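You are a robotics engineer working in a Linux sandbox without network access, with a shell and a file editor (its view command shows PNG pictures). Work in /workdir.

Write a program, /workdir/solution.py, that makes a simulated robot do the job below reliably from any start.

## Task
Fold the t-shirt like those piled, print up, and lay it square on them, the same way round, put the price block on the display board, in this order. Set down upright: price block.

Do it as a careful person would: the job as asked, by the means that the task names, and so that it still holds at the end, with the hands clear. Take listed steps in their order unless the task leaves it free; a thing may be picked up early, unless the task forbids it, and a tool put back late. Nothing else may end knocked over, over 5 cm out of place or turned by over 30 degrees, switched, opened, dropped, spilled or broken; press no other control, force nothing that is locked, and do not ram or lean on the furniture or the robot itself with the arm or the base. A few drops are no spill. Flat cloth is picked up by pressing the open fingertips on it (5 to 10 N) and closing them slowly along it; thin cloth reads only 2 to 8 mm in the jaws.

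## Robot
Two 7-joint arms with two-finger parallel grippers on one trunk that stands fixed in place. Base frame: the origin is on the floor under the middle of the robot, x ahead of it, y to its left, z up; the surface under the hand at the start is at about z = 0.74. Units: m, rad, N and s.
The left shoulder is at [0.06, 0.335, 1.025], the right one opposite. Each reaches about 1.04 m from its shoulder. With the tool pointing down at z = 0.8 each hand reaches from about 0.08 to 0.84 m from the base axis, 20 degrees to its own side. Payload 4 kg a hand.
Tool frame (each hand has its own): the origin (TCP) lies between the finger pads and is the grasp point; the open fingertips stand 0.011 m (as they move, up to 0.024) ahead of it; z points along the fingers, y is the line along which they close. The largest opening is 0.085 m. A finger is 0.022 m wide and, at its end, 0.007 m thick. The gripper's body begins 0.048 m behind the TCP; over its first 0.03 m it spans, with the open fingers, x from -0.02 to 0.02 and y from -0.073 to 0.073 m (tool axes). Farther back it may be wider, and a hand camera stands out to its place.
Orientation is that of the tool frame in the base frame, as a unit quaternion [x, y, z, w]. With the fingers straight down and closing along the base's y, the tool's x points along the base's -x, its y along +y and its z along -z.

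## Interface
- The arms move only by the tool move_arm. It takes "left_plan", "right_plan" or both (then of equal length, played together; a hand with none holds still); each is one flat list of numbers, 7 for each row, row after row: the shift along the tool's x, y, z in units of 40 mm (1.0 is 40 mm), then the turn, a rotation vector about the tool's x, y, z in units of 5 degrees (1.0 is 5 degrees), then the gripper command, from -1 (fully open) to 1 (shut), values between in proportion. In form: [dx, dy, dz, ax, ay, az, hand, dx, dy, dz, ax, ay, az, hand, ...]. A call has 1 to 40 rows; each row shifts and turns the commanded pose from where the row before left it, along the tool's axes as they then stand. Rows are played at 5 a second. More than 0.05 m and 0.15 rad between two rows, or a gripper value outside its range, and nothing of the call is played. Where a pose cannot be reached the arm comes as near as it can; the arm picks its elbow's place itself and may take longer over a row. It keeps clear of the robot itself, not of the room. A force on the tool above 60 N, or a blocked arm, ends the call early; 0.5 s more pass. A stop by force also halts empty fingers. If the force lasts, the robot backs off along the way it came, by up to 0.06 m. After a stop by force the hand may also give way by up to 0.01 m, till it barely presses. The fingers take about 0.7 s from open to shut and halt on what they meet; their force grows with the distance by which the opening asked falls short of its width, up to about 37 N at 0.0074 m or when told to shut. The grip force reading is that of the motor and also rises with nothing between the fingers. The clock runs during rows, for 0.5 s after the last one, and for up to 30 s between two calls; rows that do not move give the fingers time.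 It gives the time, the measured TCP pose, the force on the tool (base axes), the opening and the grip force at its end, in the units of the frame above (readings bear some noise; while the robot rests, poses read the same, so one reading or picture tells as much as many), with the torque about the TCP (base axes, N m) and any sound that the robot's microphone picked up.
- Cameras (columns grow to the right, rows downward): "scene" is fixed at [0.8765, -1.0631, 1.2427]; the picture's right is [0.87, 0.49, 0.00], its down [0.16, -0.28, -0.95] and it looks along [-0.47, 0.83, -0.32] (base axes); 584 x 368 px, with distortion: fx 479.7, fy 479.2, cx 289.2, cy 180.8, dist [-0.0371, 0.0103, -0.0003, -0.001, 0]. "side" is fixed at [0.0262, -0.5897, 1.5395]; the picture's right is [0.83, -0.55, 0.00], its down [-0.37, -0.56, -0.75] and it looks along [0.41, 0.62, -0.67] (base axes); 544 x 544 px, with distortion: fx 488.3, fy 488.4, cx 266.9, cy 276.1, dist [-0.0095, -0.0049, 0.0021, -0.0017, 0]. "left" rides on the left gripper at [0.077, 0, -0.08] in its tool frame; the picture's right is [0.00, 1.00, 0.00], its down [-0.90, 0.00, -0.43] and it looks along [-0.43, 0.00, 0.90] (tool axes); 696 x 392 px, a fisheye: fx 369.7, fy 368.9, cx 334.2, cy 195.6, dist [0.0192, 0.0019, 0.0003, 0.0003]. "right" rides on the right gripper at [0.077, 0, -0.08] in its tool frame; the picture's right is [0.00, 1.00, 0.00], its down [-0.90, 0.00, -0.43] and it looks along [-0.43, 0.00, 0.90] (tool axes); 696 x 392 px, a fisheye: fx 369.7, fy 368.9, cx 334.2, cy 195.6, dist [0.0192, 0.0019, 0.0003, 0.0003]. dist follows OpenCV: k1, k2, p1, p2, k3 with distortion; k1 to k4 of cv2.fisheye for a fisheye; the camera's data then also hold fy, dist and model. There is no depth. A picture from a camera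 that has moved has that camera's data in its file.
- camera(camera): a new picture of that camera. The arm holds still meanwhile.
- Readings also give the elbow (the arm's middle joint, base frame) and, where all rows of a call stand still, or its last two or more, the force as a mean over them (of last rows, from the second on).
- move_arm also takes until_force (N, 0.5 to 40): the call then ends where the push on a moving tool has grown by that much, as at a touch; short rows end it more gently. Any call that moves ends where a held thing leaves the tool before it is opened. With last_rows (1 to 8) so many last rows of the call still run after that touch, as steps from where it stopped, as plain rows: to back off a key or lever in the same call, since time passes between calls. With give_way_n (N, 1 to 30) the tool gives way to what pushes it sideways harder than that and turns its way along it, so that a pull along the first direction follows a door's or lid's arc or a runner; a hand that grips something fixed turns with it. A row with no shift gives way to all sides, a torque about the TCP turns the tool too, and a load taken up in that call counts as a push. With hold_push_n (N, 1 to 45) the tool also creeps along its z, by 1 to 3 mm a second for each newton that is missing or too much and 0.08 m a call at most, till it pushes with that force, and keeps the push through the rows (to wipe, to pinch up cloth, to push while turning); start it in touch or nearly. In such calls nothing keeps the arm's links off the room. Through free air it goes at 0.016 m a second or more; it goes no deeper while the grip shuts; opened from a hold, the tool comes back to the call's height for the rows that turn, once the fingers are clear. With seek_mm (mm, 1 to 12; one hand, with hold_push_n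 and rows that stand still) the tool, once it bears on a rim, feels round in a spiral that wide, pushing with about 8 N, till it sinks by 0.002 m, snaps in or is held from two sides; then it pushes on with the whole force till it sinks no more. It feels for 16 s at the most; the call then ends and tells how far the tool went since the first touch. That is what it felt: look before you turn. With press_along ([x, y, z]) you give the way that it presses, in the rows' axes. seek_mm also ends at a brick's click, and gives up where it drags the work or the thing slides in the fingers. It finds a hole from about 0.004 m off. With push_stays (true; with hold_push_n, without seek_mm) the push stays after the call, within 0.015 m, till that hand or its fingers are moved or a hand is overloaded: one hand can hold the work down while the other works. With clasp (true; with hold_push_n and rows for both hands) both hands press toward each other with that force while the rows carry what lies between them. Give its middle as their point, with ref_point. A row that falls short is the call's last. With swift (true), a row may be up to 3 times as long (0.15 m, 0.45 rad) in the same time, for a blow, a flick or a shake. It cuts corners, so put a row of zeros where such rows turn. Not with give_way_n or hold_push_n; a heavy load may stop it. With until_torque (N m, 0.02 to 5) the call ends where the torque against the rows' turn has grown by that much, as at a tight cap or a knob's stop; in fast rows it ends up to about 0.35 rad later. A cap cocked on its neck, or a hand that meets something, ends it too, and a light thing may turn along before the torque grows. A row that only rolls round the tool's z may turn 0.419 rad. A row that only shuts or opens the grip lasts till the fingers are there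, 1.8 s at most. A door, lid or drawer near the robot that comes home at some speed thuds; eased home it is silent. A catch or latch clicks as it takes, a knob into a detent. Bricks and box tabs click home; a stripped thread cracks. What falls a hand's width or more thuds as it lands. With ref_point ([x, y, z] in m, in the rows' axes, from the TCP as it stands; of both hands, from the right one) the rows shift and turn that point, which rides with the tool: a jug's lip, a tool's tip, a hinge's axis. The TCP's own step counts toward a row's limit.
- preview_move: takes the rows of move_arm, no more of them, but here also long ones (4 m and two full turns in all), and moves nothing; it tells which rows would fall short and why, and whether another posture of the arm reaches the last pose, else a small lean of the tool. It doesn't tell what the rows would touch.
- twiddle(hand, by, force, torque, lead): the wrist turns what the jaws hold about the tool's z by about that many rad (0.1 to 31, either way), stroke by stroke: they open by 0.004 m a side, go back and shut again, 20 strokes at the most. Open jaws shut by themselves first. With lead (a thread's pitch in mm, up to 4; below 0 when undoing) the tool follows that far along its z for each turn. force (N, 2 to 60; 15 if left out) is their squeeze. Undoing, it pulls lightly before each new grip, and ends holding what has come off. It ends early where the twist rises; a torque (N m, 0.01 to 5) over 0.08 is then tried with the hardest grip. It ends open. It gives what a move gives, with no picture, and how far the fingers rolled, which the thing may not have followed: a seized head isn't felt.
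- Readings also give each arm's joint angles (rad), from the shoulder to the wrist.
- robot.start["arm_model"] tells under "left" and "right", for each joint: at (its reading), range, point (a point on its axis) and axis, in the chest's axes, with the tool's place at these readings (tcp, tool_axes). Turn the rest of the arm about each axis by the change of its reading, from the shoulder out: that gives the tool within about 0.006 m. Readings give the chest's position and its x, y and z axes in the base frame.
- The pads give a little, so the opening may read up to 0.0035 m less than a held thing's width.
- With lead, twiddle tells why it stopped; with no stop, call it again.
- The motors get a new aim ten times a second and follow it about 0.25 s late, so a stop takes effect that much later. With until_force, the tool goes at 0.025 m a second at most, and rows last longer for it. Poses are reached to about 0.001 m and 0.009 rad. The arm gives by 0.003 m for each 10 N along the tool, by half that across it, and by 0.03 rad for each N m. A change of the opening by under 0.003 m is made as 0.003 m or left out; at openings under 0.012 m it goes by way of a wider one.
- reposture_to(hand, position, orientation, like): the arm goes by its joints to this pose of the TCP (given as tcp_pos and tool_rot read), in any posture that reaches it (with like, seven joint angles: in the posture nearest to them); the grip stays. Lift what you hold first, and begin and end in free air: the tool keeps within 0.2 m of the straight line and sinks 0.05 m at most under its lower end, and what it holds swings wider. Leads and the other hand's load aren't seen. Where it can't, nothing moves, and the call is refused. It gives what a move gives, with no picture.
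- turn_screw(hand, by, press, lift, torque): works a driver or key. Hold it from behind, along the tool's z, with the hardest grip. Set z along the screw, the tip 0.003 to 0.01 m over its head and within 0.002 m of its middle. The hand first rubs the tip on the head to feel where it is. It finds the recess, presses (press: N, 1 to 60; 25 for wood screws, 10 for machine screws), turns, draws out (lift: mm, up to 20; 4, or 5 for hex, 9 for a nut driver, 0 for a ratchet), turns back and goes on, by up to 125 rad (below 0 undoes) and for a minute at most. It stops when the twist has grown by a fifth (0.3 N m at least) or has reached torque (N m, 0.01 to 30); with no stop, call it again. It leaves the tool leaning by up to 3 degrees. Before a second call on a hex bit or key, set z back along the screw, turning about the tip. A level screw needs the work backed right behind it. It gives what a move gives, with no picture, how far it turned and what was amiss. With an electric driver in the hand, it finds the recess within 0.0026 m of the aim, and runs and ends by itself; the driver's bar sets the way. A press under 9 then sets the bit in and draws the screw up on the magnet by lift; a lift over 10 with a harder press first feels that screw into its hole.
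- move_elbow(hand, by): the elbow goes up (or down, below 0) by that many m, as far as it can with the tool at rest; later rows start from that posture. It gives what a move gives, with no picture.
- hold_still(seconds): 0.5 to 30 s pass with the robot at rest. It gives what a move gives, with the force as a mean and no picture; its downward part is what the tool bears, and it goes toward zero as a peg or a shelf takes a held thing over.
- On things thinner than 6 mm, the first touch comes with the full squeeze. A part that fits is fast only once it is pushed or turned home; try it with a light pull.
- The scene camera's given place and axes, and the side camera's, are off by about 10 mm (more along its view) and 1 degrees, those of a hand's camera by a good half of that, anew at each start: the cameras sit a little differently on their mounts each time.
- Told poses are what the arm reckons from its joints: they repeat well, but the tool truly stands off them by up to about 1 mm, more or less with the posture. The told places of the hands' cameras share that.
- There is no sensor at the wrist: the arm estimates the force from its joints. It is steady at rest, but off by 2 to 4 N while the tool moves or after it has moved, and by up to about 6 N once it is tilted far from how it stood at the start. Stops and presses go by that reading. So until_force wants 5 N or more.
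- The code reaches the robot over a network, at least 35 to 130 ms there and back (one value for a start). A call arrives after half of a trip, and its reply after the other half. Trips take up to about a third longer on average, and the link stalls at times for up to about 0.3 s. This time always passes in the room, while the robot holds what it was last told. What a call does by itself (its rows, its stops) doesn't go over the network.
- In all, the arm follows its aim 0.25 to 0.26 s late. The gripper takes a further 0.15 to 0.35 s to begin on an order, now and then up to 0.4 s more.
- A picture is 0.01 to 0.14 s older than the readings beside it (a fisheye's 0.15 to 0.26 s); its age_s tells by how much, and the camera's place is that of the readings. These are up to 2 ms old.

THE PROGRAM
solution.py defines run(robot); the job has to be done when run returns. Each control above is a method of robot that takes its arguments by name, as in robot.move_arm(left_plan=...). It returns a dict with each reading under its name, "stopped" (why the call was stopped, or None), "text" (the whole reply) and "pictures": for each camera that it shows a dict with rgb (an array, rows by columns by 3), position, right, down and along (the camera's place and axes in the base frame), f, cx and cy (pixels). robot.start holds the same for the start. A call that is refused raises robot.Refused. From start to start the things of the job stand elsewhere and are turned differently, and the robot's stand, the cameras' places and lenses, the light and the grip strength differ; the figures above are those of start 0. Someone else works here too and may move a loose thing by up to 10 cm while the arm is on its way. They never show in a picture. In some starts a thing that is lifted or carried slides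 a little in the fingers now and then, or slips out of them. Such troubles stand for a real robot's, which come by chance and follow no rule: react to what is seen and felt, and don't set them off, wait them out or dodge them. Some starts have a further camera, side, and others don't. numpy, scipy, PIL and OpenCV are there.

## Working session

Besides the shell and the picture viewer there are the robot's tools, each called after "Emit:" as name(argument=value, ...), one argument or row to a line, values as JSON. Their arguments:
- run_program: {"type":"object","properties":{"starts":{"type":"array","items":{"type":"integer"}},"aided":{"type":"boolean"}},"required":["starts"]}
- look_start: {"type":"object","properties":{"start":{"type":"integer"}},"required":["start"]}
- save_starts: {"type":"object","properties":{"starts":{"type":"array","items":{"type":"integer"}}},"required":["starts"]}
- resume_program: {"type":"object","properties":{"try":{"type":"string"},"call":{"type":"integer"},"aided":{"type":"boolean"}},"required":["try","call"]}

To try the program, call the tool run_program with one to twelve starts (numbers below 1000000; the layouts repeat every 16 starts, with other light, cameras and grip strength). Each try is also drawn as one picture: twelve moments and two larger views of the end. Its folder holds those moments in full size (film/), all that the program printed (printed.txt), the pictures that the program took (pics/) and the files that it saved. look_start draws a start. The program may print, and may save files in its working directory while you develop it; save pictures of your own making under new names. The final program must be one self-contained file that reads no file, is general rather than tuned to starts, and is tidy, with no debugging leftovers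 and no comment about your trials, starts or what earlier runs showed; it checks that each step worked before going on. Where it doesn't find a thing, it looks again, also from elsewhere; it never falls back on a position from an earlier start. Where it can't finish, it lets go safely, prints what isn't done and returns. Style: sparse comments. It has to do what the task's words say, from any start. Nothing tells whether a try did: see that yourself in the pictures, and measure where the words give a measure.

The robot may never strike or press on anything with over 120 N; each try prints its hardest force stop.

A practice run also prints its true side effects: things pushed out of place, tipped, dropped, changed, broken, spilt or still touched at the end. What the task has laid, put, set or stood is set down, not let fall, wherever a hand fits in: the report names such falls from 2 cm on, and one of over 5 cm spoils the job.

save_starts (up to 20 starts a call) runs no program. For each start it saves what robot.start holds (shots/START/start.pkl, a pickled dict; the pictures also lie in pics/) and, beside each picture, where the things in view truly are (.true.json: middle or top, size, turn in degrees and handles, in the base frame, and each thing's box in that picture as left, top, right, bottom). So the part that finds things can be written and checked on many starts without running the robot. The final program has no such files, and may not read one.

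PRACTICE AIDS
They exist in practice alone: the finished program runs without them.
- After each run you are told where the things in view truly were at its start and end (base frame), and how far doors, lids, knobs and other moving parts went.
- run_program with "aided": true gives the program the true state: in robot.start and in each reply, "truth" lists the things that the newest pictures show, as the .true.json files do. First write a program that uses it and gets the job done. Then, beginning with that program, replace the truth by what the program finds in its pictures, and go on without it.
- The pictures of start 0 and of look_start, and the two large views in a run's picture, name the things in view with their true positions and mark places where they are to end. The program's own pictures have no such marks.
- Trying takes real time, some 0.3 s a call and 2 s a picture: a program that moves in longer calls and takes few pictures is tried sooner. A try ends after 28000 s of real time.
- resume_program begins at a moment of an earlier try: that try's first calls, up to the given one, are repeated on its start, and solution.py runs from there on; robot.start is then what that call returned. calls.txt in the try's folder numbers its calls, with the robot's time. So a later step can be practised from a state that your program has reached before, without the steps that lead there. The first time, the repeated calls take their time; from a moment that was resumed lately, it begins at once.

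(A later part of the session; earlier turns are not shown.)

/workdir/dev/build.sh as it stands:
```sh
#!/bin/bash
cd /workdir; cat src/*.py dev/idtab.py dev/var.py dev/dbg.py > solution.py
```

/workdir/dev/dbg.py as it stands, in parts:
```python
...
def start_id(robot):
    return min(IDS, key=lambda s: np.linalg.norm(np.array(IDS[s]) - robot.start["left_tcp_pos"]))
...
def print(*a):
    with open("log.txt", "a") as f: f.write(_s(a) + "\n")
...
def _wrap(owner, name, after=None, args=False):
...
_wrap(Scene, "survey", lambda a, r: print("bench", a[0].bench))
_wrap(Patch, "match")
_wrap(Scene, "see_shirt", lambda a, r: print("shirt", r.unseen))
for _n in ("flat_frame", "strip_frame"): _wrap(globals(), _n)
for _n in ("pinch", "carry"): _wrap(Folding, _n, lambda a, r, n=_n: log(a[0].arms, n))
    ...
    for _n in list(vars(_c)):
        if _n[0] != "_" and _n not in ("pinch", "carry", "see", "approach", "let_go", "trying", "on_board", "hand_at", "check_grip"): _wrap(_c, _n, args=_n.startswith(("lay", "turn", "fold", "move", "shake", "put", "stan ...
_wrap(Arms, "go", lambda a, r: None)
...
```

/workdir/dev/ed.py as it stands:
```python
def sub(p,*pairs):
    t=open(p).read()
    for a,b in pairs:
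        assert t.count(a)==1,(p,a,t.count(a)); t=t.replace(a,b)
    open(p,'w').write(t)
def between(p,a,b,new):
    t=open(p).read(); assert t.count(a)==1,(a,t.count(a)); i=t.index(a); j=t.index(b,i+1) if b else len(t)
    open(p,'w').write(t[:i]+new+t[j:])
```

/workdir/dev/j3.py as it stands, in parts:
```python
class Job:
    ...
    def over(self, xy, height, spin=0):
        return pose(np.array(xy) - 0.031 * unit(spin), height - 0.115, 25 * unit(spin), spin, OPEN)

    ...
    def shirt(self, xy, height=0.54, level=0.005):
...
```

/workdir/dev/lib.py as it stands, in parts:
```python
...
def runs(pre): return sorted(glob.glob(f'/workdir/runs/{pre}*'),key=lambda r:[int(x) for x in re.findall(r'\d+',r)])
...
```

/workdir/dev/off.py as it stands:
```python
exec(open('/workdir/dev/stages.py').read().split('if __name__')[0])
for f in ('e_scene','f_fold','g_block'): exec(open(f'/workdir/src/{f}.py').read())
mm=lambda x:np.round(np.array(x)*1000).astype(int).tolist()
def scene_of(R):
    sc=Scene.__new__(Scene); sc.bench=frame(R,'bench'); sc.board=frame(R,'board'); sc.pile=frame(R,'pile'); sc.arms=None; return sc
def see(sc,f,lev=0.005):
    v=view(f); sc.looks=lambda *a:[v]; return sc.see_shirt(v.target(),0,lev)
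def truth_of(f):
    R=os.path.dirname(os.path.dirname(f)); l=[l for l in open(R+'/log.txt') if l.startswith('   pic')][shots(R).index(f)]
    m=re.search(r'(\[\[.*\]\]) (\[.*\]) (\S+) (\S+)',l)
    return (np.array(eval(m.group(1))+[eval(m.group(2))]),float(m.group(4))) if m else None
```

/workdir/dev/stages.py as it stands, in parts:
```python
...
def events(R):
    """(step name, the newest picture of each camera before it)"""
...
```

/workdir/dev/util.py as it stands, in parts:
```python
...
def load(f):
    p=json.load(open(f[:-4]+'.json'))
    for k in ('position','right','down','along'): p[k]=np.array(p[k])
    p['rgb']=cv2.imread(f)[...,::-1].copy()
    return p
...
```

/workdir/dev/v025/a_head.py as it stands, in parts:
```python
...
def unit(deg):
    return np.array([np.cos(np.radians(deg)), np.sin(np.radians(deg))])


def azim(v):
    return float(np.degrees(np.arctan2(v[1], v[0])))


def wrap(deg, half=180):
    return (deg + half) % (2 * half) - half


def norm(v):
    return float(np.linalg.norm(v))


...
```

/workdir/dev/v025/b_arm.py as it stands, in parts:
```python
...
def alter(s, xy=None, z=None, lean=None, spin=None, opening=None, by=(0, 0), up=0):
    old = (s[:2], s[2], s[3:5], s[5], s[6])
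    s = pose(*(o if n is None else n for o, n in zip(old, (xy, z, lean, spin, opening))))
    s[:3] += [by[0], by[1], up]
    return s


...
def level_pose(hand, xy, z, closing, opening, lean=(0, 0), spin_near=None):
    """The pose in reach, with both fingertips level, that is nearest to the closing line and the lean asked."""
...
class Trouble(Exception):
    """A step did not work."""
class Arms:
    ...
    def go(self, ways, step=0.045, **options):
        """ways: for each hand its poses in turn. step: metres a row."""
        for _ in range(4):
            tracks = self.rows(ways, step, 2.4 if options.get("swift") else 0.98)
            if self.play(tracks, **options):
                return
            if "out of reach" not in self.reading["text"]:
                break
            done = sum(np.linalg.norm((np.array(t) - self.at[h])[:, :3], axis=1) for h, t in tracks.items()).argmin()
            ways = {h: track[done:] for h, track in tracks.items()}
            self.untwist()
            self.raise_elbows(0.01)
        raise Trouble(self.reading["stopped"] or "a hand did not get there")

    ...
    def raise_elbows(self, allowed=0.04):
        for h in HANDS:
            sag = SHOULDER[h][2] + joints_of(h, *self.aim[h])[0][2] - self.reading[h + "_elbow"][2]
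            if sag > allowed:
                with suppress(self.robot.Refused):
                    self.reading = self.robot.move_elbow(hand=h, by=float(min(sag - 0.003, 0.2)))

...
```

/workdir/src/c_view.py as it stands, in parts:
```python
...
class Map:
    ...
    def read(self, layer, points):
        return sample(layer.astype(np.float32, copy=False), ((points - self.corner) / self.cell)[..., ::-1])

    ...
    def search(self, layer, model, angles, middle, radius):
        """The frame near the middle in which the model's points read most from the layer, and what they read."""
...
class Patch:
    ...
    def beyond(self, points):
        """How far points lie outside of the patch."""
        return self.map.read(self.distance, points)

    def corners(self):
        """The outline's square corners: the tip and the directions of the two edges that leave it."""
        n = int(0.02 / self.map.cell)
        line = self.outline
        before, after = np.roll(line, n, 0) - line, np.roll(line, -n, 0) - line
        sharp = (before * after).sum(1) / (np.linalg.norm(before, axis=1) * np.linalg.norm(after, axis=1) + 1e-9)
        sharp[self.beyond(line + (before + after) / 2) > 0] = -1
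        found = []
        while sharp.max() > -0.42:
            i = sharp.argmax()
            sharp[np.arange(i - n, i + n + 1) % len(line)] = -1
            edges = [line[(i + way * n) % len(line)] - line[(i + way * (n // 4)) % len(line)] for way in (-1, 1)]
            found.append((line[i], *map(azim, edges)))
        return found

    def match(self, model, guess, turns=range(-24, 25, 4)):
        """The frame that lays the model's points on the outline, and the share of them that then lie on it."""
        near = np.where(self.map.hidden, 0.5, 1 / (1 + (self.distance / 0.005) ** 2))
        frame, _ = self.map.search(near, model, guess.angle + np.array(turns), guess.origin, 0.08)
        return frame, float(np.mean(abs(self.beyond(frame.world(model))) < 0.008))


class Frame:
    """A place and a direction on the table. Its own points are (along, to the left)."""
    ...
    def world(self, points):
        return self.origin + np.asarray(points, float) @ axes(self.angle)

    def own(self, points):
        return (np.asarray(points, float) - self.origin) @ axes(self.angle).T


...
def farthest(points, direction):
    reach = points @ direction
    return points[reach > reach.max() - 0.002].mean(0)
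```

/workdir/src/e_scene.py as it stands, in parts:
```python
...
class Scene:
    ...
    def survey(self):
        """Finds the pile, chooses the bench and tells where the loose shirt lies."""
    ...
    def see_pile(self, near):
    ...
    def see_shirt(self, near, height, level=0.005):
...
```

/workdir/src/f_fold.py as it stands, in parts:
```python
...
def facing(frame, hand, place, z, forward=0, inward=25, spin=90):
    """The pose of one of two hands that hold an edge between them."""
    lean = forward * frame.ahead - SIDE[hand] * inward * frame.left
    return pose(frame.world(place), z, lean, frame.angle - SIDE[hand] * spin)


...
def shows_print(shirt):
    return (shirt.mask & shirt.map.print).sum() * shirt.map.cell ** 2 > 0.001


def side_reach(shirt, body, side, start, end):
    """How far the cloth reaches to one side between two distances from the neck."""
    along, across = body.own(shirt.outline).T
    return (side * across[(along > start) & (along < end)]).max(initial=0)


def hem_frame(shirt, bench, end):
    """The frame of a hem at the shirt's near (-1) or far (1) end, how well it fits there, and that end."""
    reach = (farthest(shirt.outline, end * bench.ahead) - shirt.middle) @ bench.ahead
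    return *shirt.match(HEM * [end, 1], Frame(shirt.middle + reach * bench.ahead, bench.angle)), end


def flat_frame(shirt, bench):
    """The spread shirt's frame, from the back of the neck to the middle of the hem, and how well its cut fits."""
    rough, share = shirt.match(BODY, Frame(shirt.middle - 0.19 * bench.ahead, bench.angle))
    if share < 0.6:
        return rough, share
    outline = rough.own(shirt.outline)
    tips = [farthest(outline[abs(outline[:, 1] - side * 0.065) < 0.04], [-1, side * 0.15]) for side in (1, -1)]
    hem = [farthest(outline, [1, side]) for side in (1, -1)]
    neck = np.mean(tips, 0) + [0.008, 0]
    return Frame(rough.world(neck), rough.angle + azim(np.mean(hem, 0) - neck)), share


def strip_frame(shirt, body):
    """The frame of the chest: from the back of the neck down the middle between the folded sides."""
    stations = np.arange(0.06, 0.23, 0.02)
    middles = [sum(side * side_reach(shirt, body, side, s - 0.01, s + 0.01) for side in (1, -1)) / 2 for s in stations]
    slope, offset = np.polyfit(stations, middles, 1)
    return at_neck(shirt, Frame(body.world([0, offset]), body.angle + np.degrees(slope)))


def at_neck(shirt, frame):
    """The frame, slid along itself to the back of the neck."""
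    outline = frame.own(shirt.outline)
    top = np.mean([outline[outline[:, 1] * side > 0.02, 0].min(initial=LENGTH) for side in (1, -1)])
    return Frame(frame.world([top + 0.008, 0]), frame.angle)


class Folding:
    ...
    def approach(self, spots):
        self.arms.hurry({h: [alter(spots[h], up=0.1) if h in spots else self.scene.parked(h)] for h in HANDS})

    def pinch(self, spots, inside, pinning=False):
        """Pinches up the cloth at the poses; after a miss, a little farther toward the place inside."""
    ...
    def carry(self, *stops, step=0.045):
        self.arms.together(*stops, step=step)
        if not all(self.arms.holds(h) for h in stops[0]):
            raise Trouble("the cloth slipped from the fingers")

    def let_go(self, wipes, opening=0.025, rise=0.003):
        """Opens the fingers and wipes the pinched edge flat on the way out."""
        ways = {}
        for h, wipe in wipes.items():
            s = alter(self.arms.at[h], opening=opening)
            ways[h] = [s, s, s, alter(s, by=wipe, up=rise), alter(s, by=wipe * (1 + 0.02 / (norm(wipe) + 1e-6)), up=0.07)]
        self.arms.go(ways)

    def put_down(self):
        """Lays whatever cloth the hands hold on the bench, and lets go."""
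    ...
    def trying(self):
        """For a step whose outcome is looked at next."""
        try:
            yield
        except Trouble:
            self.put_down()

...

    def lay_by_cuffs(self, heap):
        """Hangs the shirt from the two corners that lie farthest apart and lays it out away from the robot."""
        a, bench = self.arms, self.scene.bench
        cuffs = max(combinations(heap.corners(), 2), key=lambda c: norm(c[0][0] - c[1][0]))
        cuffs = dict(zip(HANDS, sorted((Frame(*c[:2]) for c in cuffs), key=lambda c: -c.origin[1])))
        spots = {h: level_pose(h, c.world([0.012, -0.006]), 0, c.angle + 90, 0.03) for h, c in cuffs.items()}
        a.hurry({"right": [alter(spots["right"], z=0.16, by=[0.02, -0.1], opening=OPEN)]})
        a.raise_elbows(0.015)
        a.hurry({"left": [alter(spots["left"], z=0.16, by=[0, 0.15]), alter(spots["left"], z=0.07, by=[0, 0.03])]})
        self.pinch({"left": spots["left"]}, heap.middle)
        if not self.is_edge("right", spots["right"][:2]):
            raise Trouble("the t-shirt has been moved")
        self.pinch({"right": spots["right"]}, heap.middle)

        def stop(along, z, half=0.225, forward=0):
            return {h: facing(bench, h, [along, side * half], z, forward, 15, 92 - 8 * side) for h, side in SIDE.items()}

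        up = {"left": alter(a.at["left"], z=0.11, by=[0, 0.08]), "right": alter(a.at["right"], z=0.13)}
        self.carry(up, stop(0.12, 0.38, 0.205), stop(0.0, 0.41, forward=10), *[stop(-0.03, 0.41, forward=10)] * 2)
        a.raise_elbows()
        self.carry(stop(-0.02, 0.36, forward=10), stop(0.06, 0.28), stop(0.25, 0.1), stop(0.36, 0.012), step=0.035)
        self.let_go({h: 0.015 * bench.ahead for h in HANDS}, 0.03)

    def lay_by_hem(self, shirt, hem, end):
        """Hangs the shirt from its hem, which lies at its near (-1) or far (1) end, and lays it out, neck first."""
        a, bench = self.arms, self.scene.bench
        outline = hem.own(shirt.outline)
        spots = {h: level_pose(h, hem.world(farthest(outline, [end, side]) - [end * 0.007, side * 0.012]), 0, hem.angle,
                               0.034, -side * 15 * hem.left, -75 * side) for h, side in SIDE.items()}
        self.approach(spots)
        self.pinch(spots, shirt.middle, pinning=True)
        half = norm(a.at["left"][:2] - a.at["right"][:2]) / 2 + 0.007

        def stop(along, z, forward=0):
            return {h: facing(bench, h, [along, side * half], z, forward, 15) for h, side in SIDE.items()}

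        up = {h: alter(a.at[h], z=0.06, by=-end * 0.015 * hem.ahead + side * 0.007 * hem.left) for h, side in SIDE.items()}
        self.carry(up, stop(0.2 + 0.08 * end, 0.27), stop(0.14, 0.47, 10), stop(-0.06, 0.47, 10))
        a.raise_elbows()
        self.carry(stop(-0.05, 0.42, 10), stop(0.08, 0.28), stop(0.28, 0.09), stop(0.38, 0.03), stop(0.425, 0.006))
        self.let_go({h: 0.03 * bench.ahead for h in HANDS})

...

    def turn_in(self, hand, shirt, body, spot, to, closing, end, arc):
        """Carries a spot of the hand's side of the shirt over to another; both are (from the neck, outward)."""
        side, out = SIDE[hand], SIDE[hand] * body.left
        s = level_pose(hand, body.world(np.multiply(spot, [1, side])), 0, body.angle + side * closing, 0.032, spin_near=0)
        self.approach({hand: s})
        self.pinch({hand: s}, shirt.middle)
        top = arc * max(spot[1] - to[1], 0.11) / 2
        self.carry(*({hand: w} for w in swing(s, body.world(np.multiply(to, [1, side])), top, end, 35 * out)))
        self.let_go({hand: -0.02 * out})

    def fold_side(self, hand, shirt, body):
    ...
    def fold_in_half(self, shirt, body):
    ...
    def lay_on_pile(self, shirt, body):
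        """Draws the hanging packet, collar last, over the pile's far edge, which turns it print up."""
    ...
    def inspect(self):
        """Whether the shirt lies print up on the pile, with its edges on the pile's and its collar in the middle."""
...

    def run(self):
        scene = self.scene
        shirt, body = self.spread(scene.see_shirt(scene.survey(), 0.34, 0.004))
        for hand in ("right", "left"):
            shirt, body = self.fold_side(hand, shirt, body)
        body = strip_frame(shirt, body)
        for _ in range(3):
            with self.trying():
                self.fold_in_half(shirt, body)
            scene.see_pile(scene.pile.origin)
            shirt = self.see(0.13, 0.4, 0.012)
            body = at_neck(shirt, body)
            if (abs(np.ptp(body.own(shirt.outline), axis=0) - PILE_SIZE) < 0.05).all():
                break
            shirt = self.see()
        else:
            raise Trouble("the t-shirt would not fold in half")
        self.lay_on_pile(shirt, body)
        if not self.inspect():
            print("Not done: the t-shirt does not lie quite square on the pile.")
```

```bash
cd /workdir && python3 -c "
import pickle
s=pickle.load(open('shots/0/start.pkl','rb'))
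m=s['arm_model']['left']
print([j['range'] for j in (m['joints'] if 'joints' in m else m)])
"; sed -n 1,25p dev/stages.py; cat > /tmp/t.py <<'E'
exec(open('/workdir/dev/off.py').read())
from multiprocessing import Pool
import time
def anyhem(shirt):
    near = np.where(shirt.map.hidden, 0.5, 1 / (1 + (shirt.distance / 0.005) ** 2))
    frame, _ = shirt.map.search(near, HEM, np.arange(0,360,4), shirt.middle, 0.3)
    return frame, float(np.mean(abs(shirt.beyond(frame.world(HEM))) < 0.008))
def one(R):
  try:
    cv2.setNumThreads(1)
    E=events(R); sc=scene_of(R); out=[]
    for e in E:
        if e[0]=='>lay_by_hem':
            sh=see(sc,e[1]['any'])
            h,s,end=max((hem_frame(sh,sc.bench,k) for k in(-1,1)),key=lambda f:f[1])
            t=time.process_time(); g,s2=anyhem(sh); t=time.process_time()-t
            out.append((R[-11:],round(s,2),round(s2,2),mm(norm(h.origin-g.origin)),round(wrap(g.angle-h.angle-(end<0)*180)),round(t,1)))
    return out
  except Exception as x: return []
A=sum(Pool(6).map(one,sum((runs(a) for a in('020','021','022','023','024','025','026')),[])),[])
print(len(A),A[0]); print([a for a in A if a[3]>5 or abs(a[4])>3]); print(np.percentile([a[2] for a in A],[0,5,25,50]))
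E
python3 /tmp/t.py
```

```text
exec(open('/workdir/dev/lib.py').read())
def upright(f,F,c,W,H,level,cell,pts=()):
    m=Map(view(f),F.world([c,0]),max(W,H)/2+0.05,level,cell); im=draw(m,pts); n=im.shape[0]
    im=cv2.warpAffine(im,cv2.getRotationMatrix2D((n/2,n/2),-F.angle,1),(n,n)); w,h=int(W/cell/2),int(H/cell/2)
    return np.ascontiguousarray(im[n//2-h:n//2+h,n//2-w:n//2+w])
def events(R):
    """(step name, the newest picture of each camera before it)"""
    files=shots(R); k=0; last={}; out=[]
    for l in open(R+'/log.txt'):
        if l.startswith('   pic'):
            if k<len(files): last=dict(last,**{l.split()[2]:files[k],'any':files[k]})
            k+=1
        else: out.append((l.split()[0] if l.split() else '',last,l))
    return out
def frames(l): return [Frame(eval(m[0]),float(m[1])) for m in re.findall(r'(\[[^\[\]]*\]) (-?[\d.]+)',l)]
def label(im,t): cv2.putText(im,t,(2,12),0,0.45,(255,255,255),1); return im
def grid(ims,n):
    H,W=(max(i.shape[k] for i in ims) for k in(0,1)); ims=[np.pad(i,((0,H-i.shape[0]),(0,W-i.shape[1]),(0,0))) for i in ims]
    ims+=[ims[0]*0]*(-len(ims)%n); return np.vstack([np.hstack(ims[i:i+n]) for i in range(0,len(ims),n)])
def final_pic(R):
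    E=events(R); c=[e[1]['left'] for e in E if e[0] in('see_collar','inspect') and json.load(open(e[1]['left'][:-4]+'.json'))['position'][2]>1.12]
    return c[-1] if c else None
if __name__=='__main__':
  cell=float(sys.argv[2]) if len(sys.argv)>2 else 0.0022
  ims=[]
84 ('020_start44', 0.98, 0.98, 0, 0, 1.2)
[('023_start49', 0.98, 0.9, 224, 91, 1.2), ('023_start51', 0.97, 0.92, 225, 89, 1.1), ('025_start45', 0.99, 0.93, 225, 90, 1.2)]
[0.82 0.96 0.98 0.98]Traceback (most recent call last):
  File "<string>", line 5, in <module>
    print([j['range'] for j in (m['joints'] if 'joints' in m else m)])
           ~^^^^^^^^^
TypeError: string indices must be integers, not 'str'
```

```bash
cd /workdir && python3 -c "
import pickle
s=pickle.load(open('shots/0/start.pkl','rb'))
m=s['arm_model']['left']
print(m['range'])
"; cat dev/fin.py dev/ev.sh; sed -n 25,60p dev/stages.py
```

```text
[[-3.05433, 3.05433], [-2.19911, 2.19911], [-3.05433, 3.05433], [0.03491, 2.53073], [-3.05433, 3.05433], [-2.04204, 2.04204], [-3.05433, 3.05433]]
exec(open('/workdir/dev/off.py').read())
ims=[]; n=int(sys.argv[2]) if len(sys.argv)>2 else 4
for R in runs(sys.argv[1]):
    k=R.split('start')[1]
    if len(sys.argv)>3 and k not in sys.argv[3:]: continue
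    f=final_pic(R)
    if not f: continue
    p=frame(R,'pile')
    im=upright(f,p,0,0.28,0.3,0.07,0.0009,[p.world(rectangle(PILE_SIZE))[::2]])
    Sc=[f for f in shots(R) if 'scene' in f]
    if Sc and os.environ.get("SC"): im=np.vstack([im,crop(Sc[-1],[*p.origin,0.8],0.16,im.shape[1],190)])
    ims.append(label(im,k))
cv2.imwrite('/tmp/m3.jpg',grid(ims,n))
#!/bin/bash
# ev.sh run [pattern]
cd /workdir; date
for R in $(ls -d runs/$1_* | sort -V); do echo "== ${R#*_}"; grep -E "^(${2:-xxx}|.*Error|.*Refused|   !!)" $R/log.txt | grep -v "changed by as much" | sed -E 's/ hand out of reach, approached as far as the arm can//; s/\(1 is at the shoulder\)//; s/row [0-9]+ \(//; s/\(the readings.*one//' | cut -c1-${3:-120}; done
  ims=[]
  for R in runs(sys.argv[1]):
    E=events(R); row=[]
    for name,key,W in(('>fold_side','right',0.54),('>fold_side','left',0.4),('>fold_in_half','',0.27),('>lay_on_pile >lay_as_loop','',0.27)):
        e=[e for e in E if e[0] in name.split() and key in e[2]]
        if not e: break
        b=frames(e[-1][2])[0]
        row.append(upright(e[-1][1]['any'],b,0.2,W,0.48,0.008,cell,[b.world(both_sides([(0,0),(0,0.095),(0.42,0.095),(0.42,0)],spacing=0.035))]))
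    if not row: continue
    if final_pic(R):
        p=frame(R,'pile'); row.append(cv2.resize(upright(final_pic(R),p,0,0.28,0.32,0.066,cell*0.667,[p.world(rectangle(PILE_SIZE))[::3]]),(int(0.28/cell/0.667),row[0].shape[0])))
    tag=' '.join(str(v) for v in eval(open(R+'/log.txt').readline()).values()) if open(R+'/log.txt').read(1)=='{' else ''
    ims.append(label(np.hstack(row),R.split('start')[1]+': '+tag+' hems %d'%sum(e[0]=='>lay_by_hem' for e in E)+' turns %d'%sum(e[0]=='>turn_in' for e in E)))
  cv2.imwrite('/tmp/m1.jpg',grid(ims,2))
```

```bash
cd /workdir && mkdir -p dev/v026 && cp src/*.py dev/v026/ && cat > /tmp/e.py <<'E'
import sys; sys.path.insert(0,'dev')
from ed import *
sub('src/b_arm.py',('''            if "out of reach" not in self.reading["text"]:
                break
''','''            still_held = "left the tool" in self.reading["text"] and all(map(self.holds, ways))
            if "out of reach" not in self.reading["text"] and not still_held:
                break
'''))
sub('src/c_view.py',
('while sharp.max() > -0.42:','while sharp.max() > -0.42 or len(found) < 2:'),
('turns=range(-24, 25, 4)):','turns=range(-24, 25, 4), radius=0.08):'),
('guess.origin, 0.08)','guess.origin, radius)'))
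p='src/f_fold.py'
between(p,'def hem_frame(','def flat_frame','''def hem_frame(shirt, bench):
    """The hem's frame, pointing away from the robot, how well it fits, and whether it is the near (-1) or far end."""
    found = [shirt.match(HEM, Frame(shirt.middle, bench.angle + turn), range(-44, 45, 4), 0.3) for turn in (0, 90, 180, 270)]
    hem, share = max(found, key=lambda f: f[1] + 0.08 * abs(f[0].ahead @ bench.ahead))
    end = 1 if hem.ahead @ bench.ahead > 0 else -1
    return Frame(hem.origin, azim(end * hem.ahead)), share, end


''')
sub(p,
('def lay_by_cuffs(self, heap):','def lay_by_corners(self, heap):'),
('''        cuffs = max(combinations(heap.corners(), 2), key=lambda c: norm(c[0][0] - c[1][0]))
        cuffs = dict(zip(HANDS, sorted((Frame(*c[:2]) for c in cuffs), key=lambda c: -c.origin[1])))
        spots = {h: level_pose(h, c.world([0.012, -0.006]), 0, c.angle + 90, 0.03) for h, c in cuffs.items()}
''','''        corners = max(combinations(heap.corners(), 2), key=lambda c: norm(c[0].origin - c[1].origin))
        corners = dict(zip(HANDS, sorted(corners, key=lambda c: -c.origin[1])))
        spots = {h: level_pose(h, c.world([0.012, -0.006]), 0, c.angle + 90, 0.03) for h, c in corners.items()}
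'''),
('''
        def stop(along, z, half=0.225, forward=0):
            return {h: facing(bench, h, [along, side * half], z, forward, 15, 92 - 8 * side) for h, side in SIDE.items()}

        up = {"left": alter(a.at["left"], z=0.11, by=[0, 0.08]), "right": alter(a.at["right"], z=0.13)}
        self.carry(up, stop(0.12, 0.38, 0.205), stop''','''        apart = norm(corners["left"].origin - corners["right"].origin)
        bunched = apart < 0.3
        half = min(HALF_SPAN if bunched else apart / 2, HALF_SPAN) - 0.015

        def stop(along, z, slack=0, forward=0):
            return {h: facing(bench, h, [along, side * (half - slack)], z, forward, 15, 92 - 8 * side) for h, side in SIDE.items()}

        up = {"left": alter(a.at["left"], z=0.11, by=[0, 0.08 * bunched]), "right": alter(a.at["right"], z=0.13)}
        self.carry(up, stop(0.12, 0.38, 0.02), stop'''))
between(p,'    def lay_by_hem(','    def turn_in(','''    def lay_by_hem(self, shirt, hem, end, crosswise):
        """Hangs the shirt from its hem and lays it out, neck first, along the bench or across it."""
        a, bench = self.arms, self.scene.bench
        outline = hem.own(shirt.outline)
        outline = outline[(abs(outline[:, 0]) < 0.06) & (abs(outline[:, 1]) < HALF_BODY + 0.03)]
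        spots = {h: level_pose(h, hem.world(farthest(outline, [end, side]) - [end * 0.007, side * 0.012]), 0, hem.angle,
                               0.034, -side * 15 * hem.left, hem.angle - 75 * side) for h, side in SIDE.items()}
        self.approach(spots)
        self.pinch(spots, shirt.middle, pinning=True)
        half = norm(a.at["left"][:2] - a.at["right"][:2]) / 2 + 0.007
        track, spin = (Frame(bench.world([0.27, -0.22]), bench.angle + 105), 50) if crosswise else (bench, 90)

        def stop(along, z, forward=0):
            return {h: facing(track, h, [along, side * half], z, forward, 15, spin) for h, side in SIDE.items()}

        up = {h: alter(a.at[h], z=0.06, by=-end * 0.015 * hem.ahead + side * 0.007 * hem.left) for h, side in SIDE.items()}
        self.carry(up, stop(0.2 + 0.08 * end, 0.27), stop(0.14, 0.47, 10), stop(-0.06, 0.47, 10))
        a.raise_elbows()
        self.carry(stop(-0.05, 0.42, 10), stop(0.08, 0.28), stop(0.28, 0.09), stop(0.38, 0.03), stop(0.425, 0.006))
        self.let_go({h: 0.03 * track.ahead for h in HANDS})

    def spread(self, shirt):
        """Lays the shirt out flat, print down, its neck toward the robot."""
        bench = self.scene.bench
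        rumpled = 0
        for _ in range(12):
            body, flat = flat_frame(shirt, bench)
            face_up = shows_print(shirt)
            if flat > 0.7 and not face_up:
                sleeves = min(side_reach(shirt, body, side, 0, 0.22) for side in (1, -1))
                if flat > 0.85 - 0.025 * rumpled and sleeves > 0.195 - 0.01 * rumpled:
                    return shirt, body
                rumpled += 1
            hem, share, end = hem_frame(shirt, bench)
            with self.trying():
                if share > 0.6:
                    # Laid crosswise, it is next taken with the hands swapped, which turns it over.
                    self.lay_by_hem(shirt, hem, end, crosswise=flat > 0.7 and face_up and end > 0)
                else:
                    self.lay_by_corners(shirt)
            shirt = self.see(level=0.005)
        raise Trouble("the t-shirt would not lie flat")

''')
between(p,'    def run(self):','','''    def unfold(self, place, z, inside):
        """Hangs the shirt from one pinch, so that it falls open, and trails it over the bench."""
        bench = self.scene.bench
        spot = level_pose("left", place, z, azim(inside - place), 0.026)
        self.approach({"left": spot})
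        self.pinch({"left": spot}, inside)
        trail = [(inside, 0.25), (inside, 0.54)] + [(bench.world(p), height) for p, height in (
            ((0.02, -0.1), 0.54), ((0.02, -0.1), 0.44), ((0.24, 0.14), 0.1), ((0.32, 0.22), 0.015))]
        self.carry(*({"left": alter(spot, xy, height)} for xy, height in trail))
        self.let_go({"left": 0.015 * bench.ahead}, 0.035)

    def fold_and_lay(self, shirt):
        shirt, body = self.spread(shirt)
        for hand in ("right", "left"):
            shirt, body = self.fold_side(hand, shirt, body)
        body = strip_frame(shirt, body)
        for _ in range(5):
            if has_size(shirt, body, PILE_SIZE[0]):
                with self.trying():
                    return self.lay_on_pile(shirt, body)
            elif has_size(shirt, body, LENGTH):
                with self.trying():
                    self.fold_in_half(shirt, body)
            else:
                break
            self.scene.see_pile(self.scene.pile.origin)
            shirt = self.see(0.13, 0.4, 0.012)
            if not has_size(shirt, at_neck(shirt, body), PILE_SIZE[0]):
                shirt = self.see()
            body = at_neck(shirt, body)
        raise Trouble("the t-shirt would not stay folded")

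    def run(self):
        scene = self.scene
        shirt = scene.see_shirt(scene.survey(), 0.34, 0.004)
        for tries_left in (2, 1, 0):
            try:
                self.fold_and_lay(shirt)
            except Trouble:
                if not tries_left:
                    raise
                self.put_down()
                shirt = self.see()
                tip = farthest(shirt.outline, unit(scene.bench.angle + 165))
                self.unfold(tip + 0.008 * scene.bench.ahead, 0, shirt.middle)
            else:
                if self.inspect():
                    return
                if not tries_left:
                    raise Trouble("the t-shirt does not lie square on the pile")
                self.unfold(scene.pile.world([0.08, 0.05]), PILE_TOP + 0.002, scene.pile.origin)
            shirt = self.see()

''')
sub(p,('''def hem_frame(''','''def has_size(shirt, body, length):
    """Whether the shirt lies along the frame, as wide as the pile and about that long."""
    outline = body.own(shirt.outline)
    half = PILE_SIZE[1] / 2
    return abs(np.array([outline.min(0), outline.max(0)]) - [[0, -half], [length - 0.01, half]]).max() < 0.05


def hem_frame('''))
sub('src/c_view.py',('''"""The outline's square corners: the tip and the directions of the two edges that leave it."""''','''"""The outline's square corners, as frames that point from the tip along one of its edges."""'''),
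('''            edges = [line[(i + way * n) % len(line)] - line[(i + way * (n // 4)) % len(line)] for way in (-1, 1)]
            found.append((line[i], *map(azim, edges)))
''','''            found.append(Frame(line[i], azim(line[i - n] - line[i - n // 4])))
'''))
sub('dev/dbg.py',('"shake", "put"','"unfold", "put"'),('("flat_frame", "strip_frame")','("flat_frame", "strip_frame", "hem_frame")'),('_wrap(Patch, "match")\n',''))
E
python3 /tmp/e.py; cat > dev/var.py <<'E'

_insp = Folding.inspect
def _inspect(self):
    r = _insp(self)
    if not hasattr(self, "_once"):
        self._once = 1
        return False
    return r
Folding.inspect = _inspect
_spread = Folding.spread
class _Done(BaseException): pass
def _sp(self, shirt):
    k = start_id(self.scene.robot)
    if k % 2 and not hasattr(self, "_once"):
        self._once = 1
        tip = farthest(shirt.outline, unit(k * 57))
        self.unfold(tip + 0.012 * unit(azim(shirt.middle - tip)), 0, shirt.middle)
        shirt = self.see()
    r = _spread(self, shirt)
    if hasattr(self, "_once"): raise _Done()
    return r
Folding.spread = _sp
_run0 = run
def run(robot):
    with suppress(_Done): _run0(robot)
E
dev/build.sh; python3 dev/fake.py 32 | tail -12 | cut -c1-200
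```

```text
see_collar [0.15, -0.02] #78
inspect False #78
>unfold #78  [0.6, 0.326] 0.055 [0.538, 0.256]
pinch t=148 real=6 | l at=[0.6, 0.326, 0.055] w=3.0 F=[0.0, 0.0, 0.0] o=[0, 0, -42]
Trouble in carry the cloth slipped from the fingers
Trouble in unfold the cloth slipped from the fingers
Trouble in run the cloth slipped from the fingers
>put_down #82 
Not done: fold the t-shirt and lay it on the pile; put the price block on the display board (the cloth slipped from the fingers).
   pic 85 scene truth [[0.456, -0.396, 0.741], [0.523, -0.366, 0.741], [0.608, -0.445, 0.741], [0.454, -0.311, 0.741]] [0.617, -0.363, 0.745] 0.2 0.851
END real 5
```

```bash
cd /workdir && sed -i 's/alter(spot, xy, height)}/alter(spot, xy, height, opening=0)}/' src/f_fold.py && dev/build.sh; python3 dev/fake.py 32 | tail -12 | cut -c1-200; python3 dev/fake.py 33 | tail -4 | cut -c1-200
```

```text
carry t=689 real=40 | l at=[0.323, -0.021, 0.41] w=3.0 F=[0.0, 0.0, 0.0] o=[12, -13, -74] | r at=[0.398, -0.464, 0.41] w=3.0 F=[0.0, 0.0, 0.0] o=[7, 16, 110]
carry t=694 real=40 | l at=[0.708, 0.044, 0.012] w=3.0 F=[0.0, 0.0, 0.0] o=[2, -15, -74] | r at=[0.782, -0.4, 0.012] w=3.0 F=[0.0, 0.0, 0.0] o=[6, 12, 110]
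   pic 335 right truth [[0.456, -0.396, 0.741], [0.523, -0.366, 0.741], [0.608, -0.445, 0.741], [0.454, -0.311, 0.741]] [0.617, -0.363, 0.745] 0.2 0.851
shirt 0.0
Trouble in spread the t-shirt would not lie flat
Trouble in fold_and_lay the t-shirt would not lie flat
Trouble in run the t-shirt would not lie flat
>put_down #335 
Not done: fold the t-shirt and lay it on the pile; put the price block on the display board (the t-shirt would not lie flat).
   pic 338 scene truth [[0.456, -0.396, 0.741], [0.523, -0.366, 0.741], [0.608, -0.445, 0.741], [0.454, -0.311, 0.741]] [0.617, -0.363, 0.745] 0.2 0.851
END real 40

flat_frame [0.48, -0.278] -0.5 1.0 #35
   pic 36 scene truth [[0.561, -0.434, 0.741], [0.633, -0.441, 0.741], [0.666, -0.553, 0.741], [0.602, -0.359, 0.741]] [0.716, -0.487, 0.745] 0.21 0.851
END real 4
```

Emit:
run_program(
  starts=[32,33,34,35,36,37,39,41,44,45,46,47],
  aided=true,
)

```text
start 32: the program ran to its end; ended at 619 s after 198 calls; force stops 0; side effects: none; picture: runs/028_start32/film.png
truly, at the start (base frame, m): yellow t-shirt middle [0.53, -0.367, 0.772], its own corners (two of the hem, then the upper outer ends) [[0.456, -0.396, 0.741], [0.523, -0.366, 0.741], [0.608, -0.445, 0.741], [0.454, -0.311, 0.741]], the middle of its top edge [0.617, -0.363, 0.745], 20% lying open; price block middle [0.403, 0.467, 0.758], turned -84.0 degrees; display board top [0.376, 0.209, 0.752], turned -74.0 degrees; folded yellow t-shirt middle [0.534, 0.253, 0.783], turned -73.0 degrees; folded yellow t-shirt middle [0.536, 0.256, 0.762], turned -74.0 degrees; display board middle [0.501, 0.245, 0.746], turned -74.0 degrees
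truly, at the end (base frame, m): yellow t-shirt middle [0.618, -0.206, 0.744], its own corners (two of the hem, then the upper outer ends) [[0.808, -0.029, 0.756], [0.864, -0.321, 0.75], [0.554, -0.455, 0.748], [0.466, 0.011, 0.742]], the middle of its top edge [0.42, -0.241, 0.742], 99% lying open; price block middle [0.403, 0.467, 0.758], turned -84.0 degrees; display board top [0.376, 0.209, 0.752], turned -74.0 degrees; folded yellow t-shirt middle [0.534, 0.253, 0.783], turned -73.0 degrees; folded yellow t-shirt middle [0.536, 0.257, 0.762], turned -74.0 degrees; display board middle [0.501, 0.245, 0.746], turned -74.0 degrees

start 33: the program ran to its end; ended at 416 s after 131 calls; force stops 0; side effects: none; picture: runs/028_start33/film.png
truly, at the start (base frame, m): yellow t-shirt middle [0.639, -0.446, 0.772], its own corners (two of the hem, then the upper outer ends) [[0.561, -0.434, 0.741], [0.633, -0.441, 0.741], [0.666, -0.553, 0.741], [0.602, -0.359, 0.741]], the middle of its top edge [0.716, -0.487, 0.745], 21% lying open; price block middle [0.585, 0.312, 0.758], turned -87.0 degrees; display board top [0.515, 0.114, 0.752], turned -88.0 degrees; folded yellow t-shirt middle [0.679, 0.118, 0.783], turned -87.0 degrees; display board middle [0.645, 0.119, 0.746], turned -88.0 degrees; folded yellow t-shirt middle [0.681, 0.121, 0.762], turned -89.0 degrees
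truly, at the end (base frame, m): yellow t-shirt middle [0.739, -0.283, 0.759], its own corners (two of the hem, then the upper outer ends) [[0.609, -0.178, 0.742], [0.71, -0.271, 0.744], [0.877, -0.453, 0.747], [0.611, -0.285, 0.745]], the middle of its top edge [0.768, -0.241, 0.768], 34% lying open; price block middle [0.585, 0.312, 0.758], turned -87.0 degrees; display board top [0.515, 0.114, 0.752], turned -88.0 degrees; folded yellow t-shirt middle [0.679, 0.118, 0.783], turned -87.0 degrees; display board middle [0.645, 0.119, 0.746], turned -88.0 degrees; folded yellow t-shirt middle [0.681, 0.121, 0.762], turned -89.0 degrees

start 34: the program ran to its end; ended at 735 s after 230 calls; force stops 0; side effects: none; picture: runs/028_start34/film.png
truly, at the start (base frame, m): yellow t-shirt middle [0.652, -0.438, 0.772], its own corners (two of the hem, then the upper outer ends) [[0.573, -0.447, 0.741], [0.645, -0.435, 0.741], [0.707, -0.534, 0.741], [0.592, -0.365, 0.741]], the middle of its top edge [0.737, -0.456, 0.745], 21% lying open; price block middle [0.511, 0.403, 0.758], turned -84.0 degrees; display board top [0.46, 0.152, 0.752], turned -87.0 degrees; folded yellow t-shirt middle [0.624, 0.158, 0.783], turned -86.0 degrees; folded yellow t-shirt middle [0.626, 0.161, 0.762], turned -88.0 degrees; display board middle [0.59, 0.158, 0.746], turned -87.0 degrees
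truly, at the end (base frame, m): yellow t-shirt middle [0.656, -0.272, 0.746], its own corners (two of the hem, then the upper outer ends) [[0.793, -0.063, 0.742], [0.62, -0.088, 0.742], [0.401, -0.341, 0.75], [0.848, -0.365, 0.741]], the middle of its top edge [0.635, -0.459, 0.742], 89% lying open; price block middle [0.511, 0.403, 0.758], turned -84.0 degrees; display board top [0.465, 0.148, 0.752], turned -88.0 degrees; folded yellow t-shirt middle [0.629, 0.152, 0.783], turned -87.0 degrees; folded yellow t-shirt middle [0.631, 0.155, 0.762], turned -89.0 degrees; display board middle [0.595, 0.153, 0.746], turned -88.0 degrees

start 35: the program ran to its end; ended at 163 s after 53 calls; force stops 0; side effects: none; picture: runs/028_start35/film.png
truly, at the start (base frame, m): yellow t-shirt middle [0.681, -0.469, 0.772], its own corners (two of the hem, then the upper outer ends) [[0.604, -0.449, 0.741], [0.676, -0.463, 0.741], [0.697, -0.578, 0.741], [0.652, -0.379, 0.741]], the middle of its top edge [0.754, -0.516, 0.745], 21% lying open; price block middle [0.519, 0.378, 0.758], turned -63.0 degrees; display board top [0.461, 0.207, 0.752], turned -97.0 degrees; folded yellow t-shirt middle [0.623, 0.185, 0.783], turned -96.0 degrees; display board middle [0.59, 0.191, 0.746], turned -97.0 degrees; folded yellow t-shirt middle [0.626, 0.188, 0.762], turned -98.0 degrees
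truly, at the end (base frame, m): yellow t-shirt middle [0.613, -0.212, 0.744], its own corners (two of the hem, then the upper outer ends) [[0.801, -0.036, 0.745], [0.851, -0.319, 0.742], [0.523, -0.379, 0.761], [0.474, -0.012, 0.745]], the middle of its top edge [0.42, -0.256, 0.742], 91% lying open; price block middle [0.519, 0.378, 0.758], turned -63.0 degrees; display board top [0.463, 0.21, 0.752], turned -96.0 degrees; folded yellow t-shirt middle [0.639, 0.197, 0.783], turned -95.0 degrees; display board middle [0.593, 0.195, 0.746], turned -96.0 degrees; folded yellow t-shirt middle [0.641, 0.198, 0.762], turned -97.0 degrees

start 36: the program ran to its end; ended at 599 s after 199 calls; force stops 0; side effects: none; picture: runs/028_start36/film.png
truly, at the start (base frame, m): yellow t-shirt middle [0.443, -0.579, 0.772], its own corners (two of the hem, then the upper outer ends) [[0.364, -0.569, 0.741], [0.437, -0.575, 0.741], [0.473, -0.685, 0.741], [0.403, -0.494, 0.741]], the middle of its top edge [0.521, -0.618, 0.745], 21% lying open; price block middle [0.411, 0.31, 0.758], turned -92.0 degrees; display board top [0.377, 0.084, 0.752], turned -88.0 degrees; folded yellow t-shirt middle [0.54, 0.087, 0.783], turned -88.0 degrees; folded yellow t-shirt middle [0.543, 0.09, 0.762], turned -89.0 degrees; display board middle [0.507, 0.088, 0.746], turned -88.0 degrees
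truly, at the end (base frame, m): yellow t-shirt middle [0.719, -0.304, 0.747], its own corners (two of the hem, then the upper outer ends) [[0.657, -0.484, 0.742], [0.829, -0.487, 0.744], [0.685, -0.284, 0.751], [0.529, -0.185, 0.745]], the middle of its top edge [0.761, -0.1, 0.742], 71% lying open; price block middle [0.411, 0.31, 0.758], turned -92.0 degrees; display board top [0.377, 0.084, 0.752], turned -88.0 degrees; folded yellow t-shirt middle [0.541, 0.088, 0.783], turned -88.0 degrees; folded yellow t-shirt middle [0.543, 0.091, 0.762], turned -89.0 degrees; display board middle [0.507, 0.088, 0.746], turned -88.0 degrees

start 37: the program ran to its end; ended at 166 s after 55 calls; force stops 0; side effects: none; picture: runs/028_start37/film.png
truly, at the start (base frame, m): yellow t-shirt middle [0.505, -0.268, 0.772], its own corners (two of the hem, then the upper outer ends) [[0.426, -0.275, 0.741], [0.498, -0.265, 0.741], [0.557, -0.365, 0.741], [0.448, -0.193, 0.741]], the middle of its top edge [0.589, -0.289, 0.745], 21% lying open; price block middle [0.472, 0.503, 0.758], turned -101.0 degrees; display board top [0.426, 0.291, 0.752], turned -88.0 degrees; folded yellow t-shirt middle [0.589, 0.295, 0.783], turned -87.0 degrees; display board middle [0.556, 0.296, 0.746], turned -88.0 degrees; folded yellow t-shirt middle [0.592, 0.299, 0.762], turned -88.0 degrees
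truly, at the end (base frame, m): yellow t-shirt middle [0.611, -0.129, 0.744], its own corners (two of the hem, then the upper outer ends) [[0.821, 0.057, 0.753], [0.856, -0.259, 0.742], [0.538, -0.308, 0.747], [0.491, 0.029, 0.769]], the middle of its top edge [0.414, -0.153, 0.742], 96% lying open; price block middle [0.472, 0.503, 0.758], turned -101.0 degrees; display board top [0.426, 0.291, 0.752], turned -88.0 degrees; folded yellow t-shirt middle [0.589, 0.295, 0.783], turned -87.0 degrees; folded yellow t-shirt middle [0.592, 0.299, 0.762], turned -88.0 degrees; display board middle [0.556, 0.296, 0.746], turned -88.0 degrees

start 39: the program ran to its end; ended at 587 s after 169 calls; force stops 0; side effects: none; picture: runs/028_start39/film.png
truly, at the start (base frame, m): yellow t-shirt middle [0.389, -0.446, 0.772], its own corners (two of the hem, then the upper outer ends) [[0.313, -0.467, 0.741], [0.382, -0.444, 0.741], [0.458, -0.532, 0.741], [0.32, -0.382, 0.741]], the middle of its top edge [0.476, -0.451, 0.745], 21% lying open; price block middle [0.358, 0.454, 0.758], turned -83.0 degrees; display board top [0.311, 0.197, 0.752], turned -93.0 degrees; folded yellow t-shirt middle [0.474, 0.187, 0.783], turned -92.0 degrees; folded yellow t-shirt middle [0.477, 0.19, 0.762], turned -94.0 degrees; display board middle [0.441, 0.191, 0.746], turned -93.0 degrees
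truly, at the end (base frame, m): yellow t-shirt middle [0.624, -0.201, 0.744], its own corners (two of the hem, then the upper outer ends) [[0.846, -0.35, 0.751], [0.558, -0.457, 0.748], [0.367, -0.191, 0.741], [0.799, -0.026, 0.749]], the middle of its top edge [0.559, -0.051, 0.744], 91% lying open; price block middle [0.358, 0.454, 0.758], turned -83.0 degrees; display board top [0.311, 0.197, 0.752], turned -93.0 degrees; folded yellow t-shirt middle [0.474, 0.187, 0.783], turned -92.0 degrees; folded yellow t-shirt middle [0.477, 0.19, 0.762], turned -94.0 degrees; display board middle [0.441, 0.191, 0.746], turned -93.0 degrees

start 41: the program ran to its end; ended at 131 s after 46 calls; force stops 0; side effects: none; picture: runs/028_start41/film.png
truly, at the start (base frame, m): yellow t-shirt middle [0.601, -0.461, 0.772], its own corners (two of the hem, then the upper outer ends) [[0.522, -0.471, 0.741], [0.594, -0.458, 0.741], [0.656, -0.556, 0.741], [0.541, -0.388, 0.741]], the middle of its top edge [0.686, -0.479, 0.745], 20% lying open; price block middle [0.585, 0.46, 0.758], turned -72.0 degrees; display board top [0.532, 0.229, 0.752], turned -103.0 degrees; folded yellow t-shirt middle [0.691, 0.191, 0.783], turned -102.0 degrees; display board middle [0.659, 0.2, 0.746], turned -103.0 degrees; folded yellow t-shirt middle [0.694, 0.193, 0.762], turned -103.0 degrees
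truly, at the end (base frame, m): yellow t-shirt middle [0.665, -0.237, 0.744], its own corners (two of the hem, then the upper outer ends) [[0.851, -0.039, 0.754], [0.904, -0.344, 0.742], [0.6, -0.477, 0.764], [0.501, -0.111, 0.752]], the middle of its top edge [0.466, -0.272, 0.742], 93% lying open; price block middle [0.585, 0.46, 0.758], turned -72.0 degrees; display board top [0.532, 0.229, 0.752], turned -103.0 degrees; folded yellow t-shirt middle [0.691, 0.191, 0.783], turned -102.0 degrees; display board middle [0.659, 0.2, 0.746], turned -103.0 degrees; folded yellow t-shirt middle [0.694, 0.193, 0.762], turned -103.0 degrees

start 44: the program ran to its end; ended at 917 s after 275 calls; force stops 0; side effects: none; picture: runs/028_start44/film.png
truly, at the start (base frame, m): yellow t-shirt middle [0.678, -0.338, 0.772], its own corners (two of the hem, then the upper outer ends) [[0.599, -0.327, 0.741], [0.672, -0.334, 0.741], [0.707, -0.445, 0.741], [0.639, -0.252, 0.741]], the middle of its top edge [0.756, -0.377, 0.745], 21% lying open; price block middle [0.588, 0.545, 0.758], turned -91.0 degrees; display board top [0.509, 0.3, 0.752], turned -93.0 degrees; folded yellow t-shirt middle [0.672, 0.289, 0.783], turned -92.0 degrees; display board middle [0.639, 0.293, 0.746], turned -93.0 degrees; folded yellow t-shirt middle [0.675, 0.292, 0.762], turned -94.0 degrees
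truly, at the end (base frame, m): yellow t-shirt middle [0.656, -0.124, 0.749], its own corners (two of the hem, then the upper outer ends) [[0.804, -0.026, 0.744], [0.873, -0.209, 0.743], [0.524, -0.226, 0.769], [0.632, -0.018, 0.741]], the middle of its top edge [0.47, -0.108, 0.75], 72% lying open; price block middle [0.588, 0.545, 0.758], turned -91.0 degrees; display board top [0.509, 0.3, 0.752], turned -93.0 degrees; folded yellow t-shirt middle [0.673, 0.29, 0.783], turned -92.0 degrees; display board middle [0.639, 0.293, 0.746], turned -93.0 degrees; folded yellow t-shirt middle [0.675, 0.292, 0.762], turned -94.0 degrees

start 45: the program ran to its end; ended at 92 s after 34 calls; force stops 0; side effects: none; picture: runs/028_start45/film.png
truly, at the start (base frame, m): yellow t-shirt middle [0.645, -0.473, 0.772], its own corners (two of the hem, then the upper outer ends) [[0.57, -0.448, 0.741], [0.64, -0.467, 0.741], [0.655, -0.583, 0.741], [0.623, -0.381, 0.741]], the middle of its top edge [0.715, -0.525, 0.745], 20% lying open; price block middle [0.534, 0.4, 0.758], turned -64.0 degrees; display board top [0.452, 0.15, 0.752], turned -85.0 degrees; folded yellow t-shirt middle [0.615, 0.161, 0.783], turned -84.0 degrees; display board middle [0.582, 0.161, 0.746], turned -85.0 degrees; folded yellow t-shirt middle [0.618, 0.165, 0.762], turned -86.0 degrees
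truly, at the end (base frame, m): yellow t-shirt middle [0.616, -0.258, 0.744], its own corners (two of the hem, then the upper outer ends) [[0.798, -0.073, 0.756], [0.862, -0.362, 0.75], [0.584, -0.482, 0.741], [0.47, -0.053, 0.755]], the middle of its top edge [0.422, -0.304, 0.742], 95% lying open; price block middle [0.534, 0.4, 0.758], turned -64.0 degrees; display board top [0.458, 0.158, 0.752], turned -85.0 degrees; folded yellow t-shirt middle [0.638, 0.185, 0.783], turned -85.0 degrees; display board middle [0.588, 0.17, 0.746], turned -85.0 degrees; folded yellow t-shirt middle [0.634, 0.183, 0.762], turned -85.0 degrees

start 46: the program ran to its end; ended at 950 s after 293 calls; force stops 0; side effects: none; picture: runs/028_start46/film.png
truly, at the start (base frame, m): yellow t-shirt middle [0.518, 0.024, 0.772], its own corners (two of the hem, then the upper outer ends) [[0.447, -0.013, 0.741], [0.51, 0.024, 0.741], [0.603, -0.046, 0.741], [0.436, 0.072, 0.741]], the middle of its top edge [0.604, 0.037, 0.745], 20% lying open; price block middle [0.413, 0.911, 0.758], turned -81.0 degrees; display board top [0.381, 0.712, 0.752], turned -105.0 degrees; folded yellow t-shirt middle [0.538, 0.667, 0.783], turned -105.0 degrees; folded yellow t-shirt middle [0.542, 0.669, 0.762], turned -106.0 degrees; display board middle [0.507, 0.678, 0.746], turned -105.0 degrees
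truly, at the end (base frame, m): yellow t-shirt middle [0.704, 0.188, 0.748], its own corners (two of the hem, then the upper outer ends) [[0.68, 0.022, 0.758], [0.707, 0.096, 0.75], [0.855, 0.34, 0.741], [0.493, 0.122, 0.746]], the middle of its top edge [0.628, 0.346, 0.746], 72% lying open; price block middle [0.413, 0.911, 0.758], turned -81.0 degrees; display board top [0.381, 0.712, 0.752], turned -105.0 degrees; folded yellow t-shirt middle [0.539, 0.667, 0.783], turned -105.0 degrees; folded yellow t-shirt middle [0.542, 0.669, 0.762], turned -106.0 degrees; display board middle [0.507, 0.678, 0.746], turned -105.0 degrees

start 47: the program ran to its end; ended at 118 s after 41 calls; force stops 0; side effects: none; picture: runs/028_start47/film.png
truly, at the start (base frame, m): yellow t-shirt middle [0.459, -0.403, 0.772], its own corners (two of the hem, then the upper outer ends) [[0.382, -0.422, 0.741], [0.452, -0.401, 0.741], [0.526, -0.491, 0.741], [0.392, -0.337, 0.741]], the middle of its top edge [0.546, -0.411, 0.745], 21% lying open; price block middle [0.43, 0.504, 0.758], turned -69.0 degrees; display board top [0.365, 0.31, 0.752], turned -93.0 degrees; folded yellow t-shirt middle [0.528, 0.298, 0.783], turned -93.0 degrees; folded yellow t-shirt middle [0.531, 0.301, 0.762], turned -94.0 degrees; display board middle [0.495, 0.302, 0.746], turned -93.0 degrees
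truly, at the end (base frame, m): yellow t-shirt middle [0.619, -0.131, 0.744], its own corners (two of the hem, then the upper outer ends) [[0.824, 0.043, 0.752], [0.858, -0.255, 0.746], [0.535, -0.374, 0.746], [0.462, 0.036, 0.757]], the middle of its top edge [0.419, -0.156, 0.745], 95% lying open; price block middle [0.43, 0.504, 0.758], turned -69.0 degrees; display board top [0.365, 0.31, 0.752], turned -93.0 degrees; folded yellow t-shirt middle [0.528, 0.298, 0.783], turned -93.0 degrees; folded yellow t-shirt middle [0.531, 0.301, 0.762], turned -94.0 degrees; display board middle [0.495, 0.302, 0.746], turned -93.0 degrees
```

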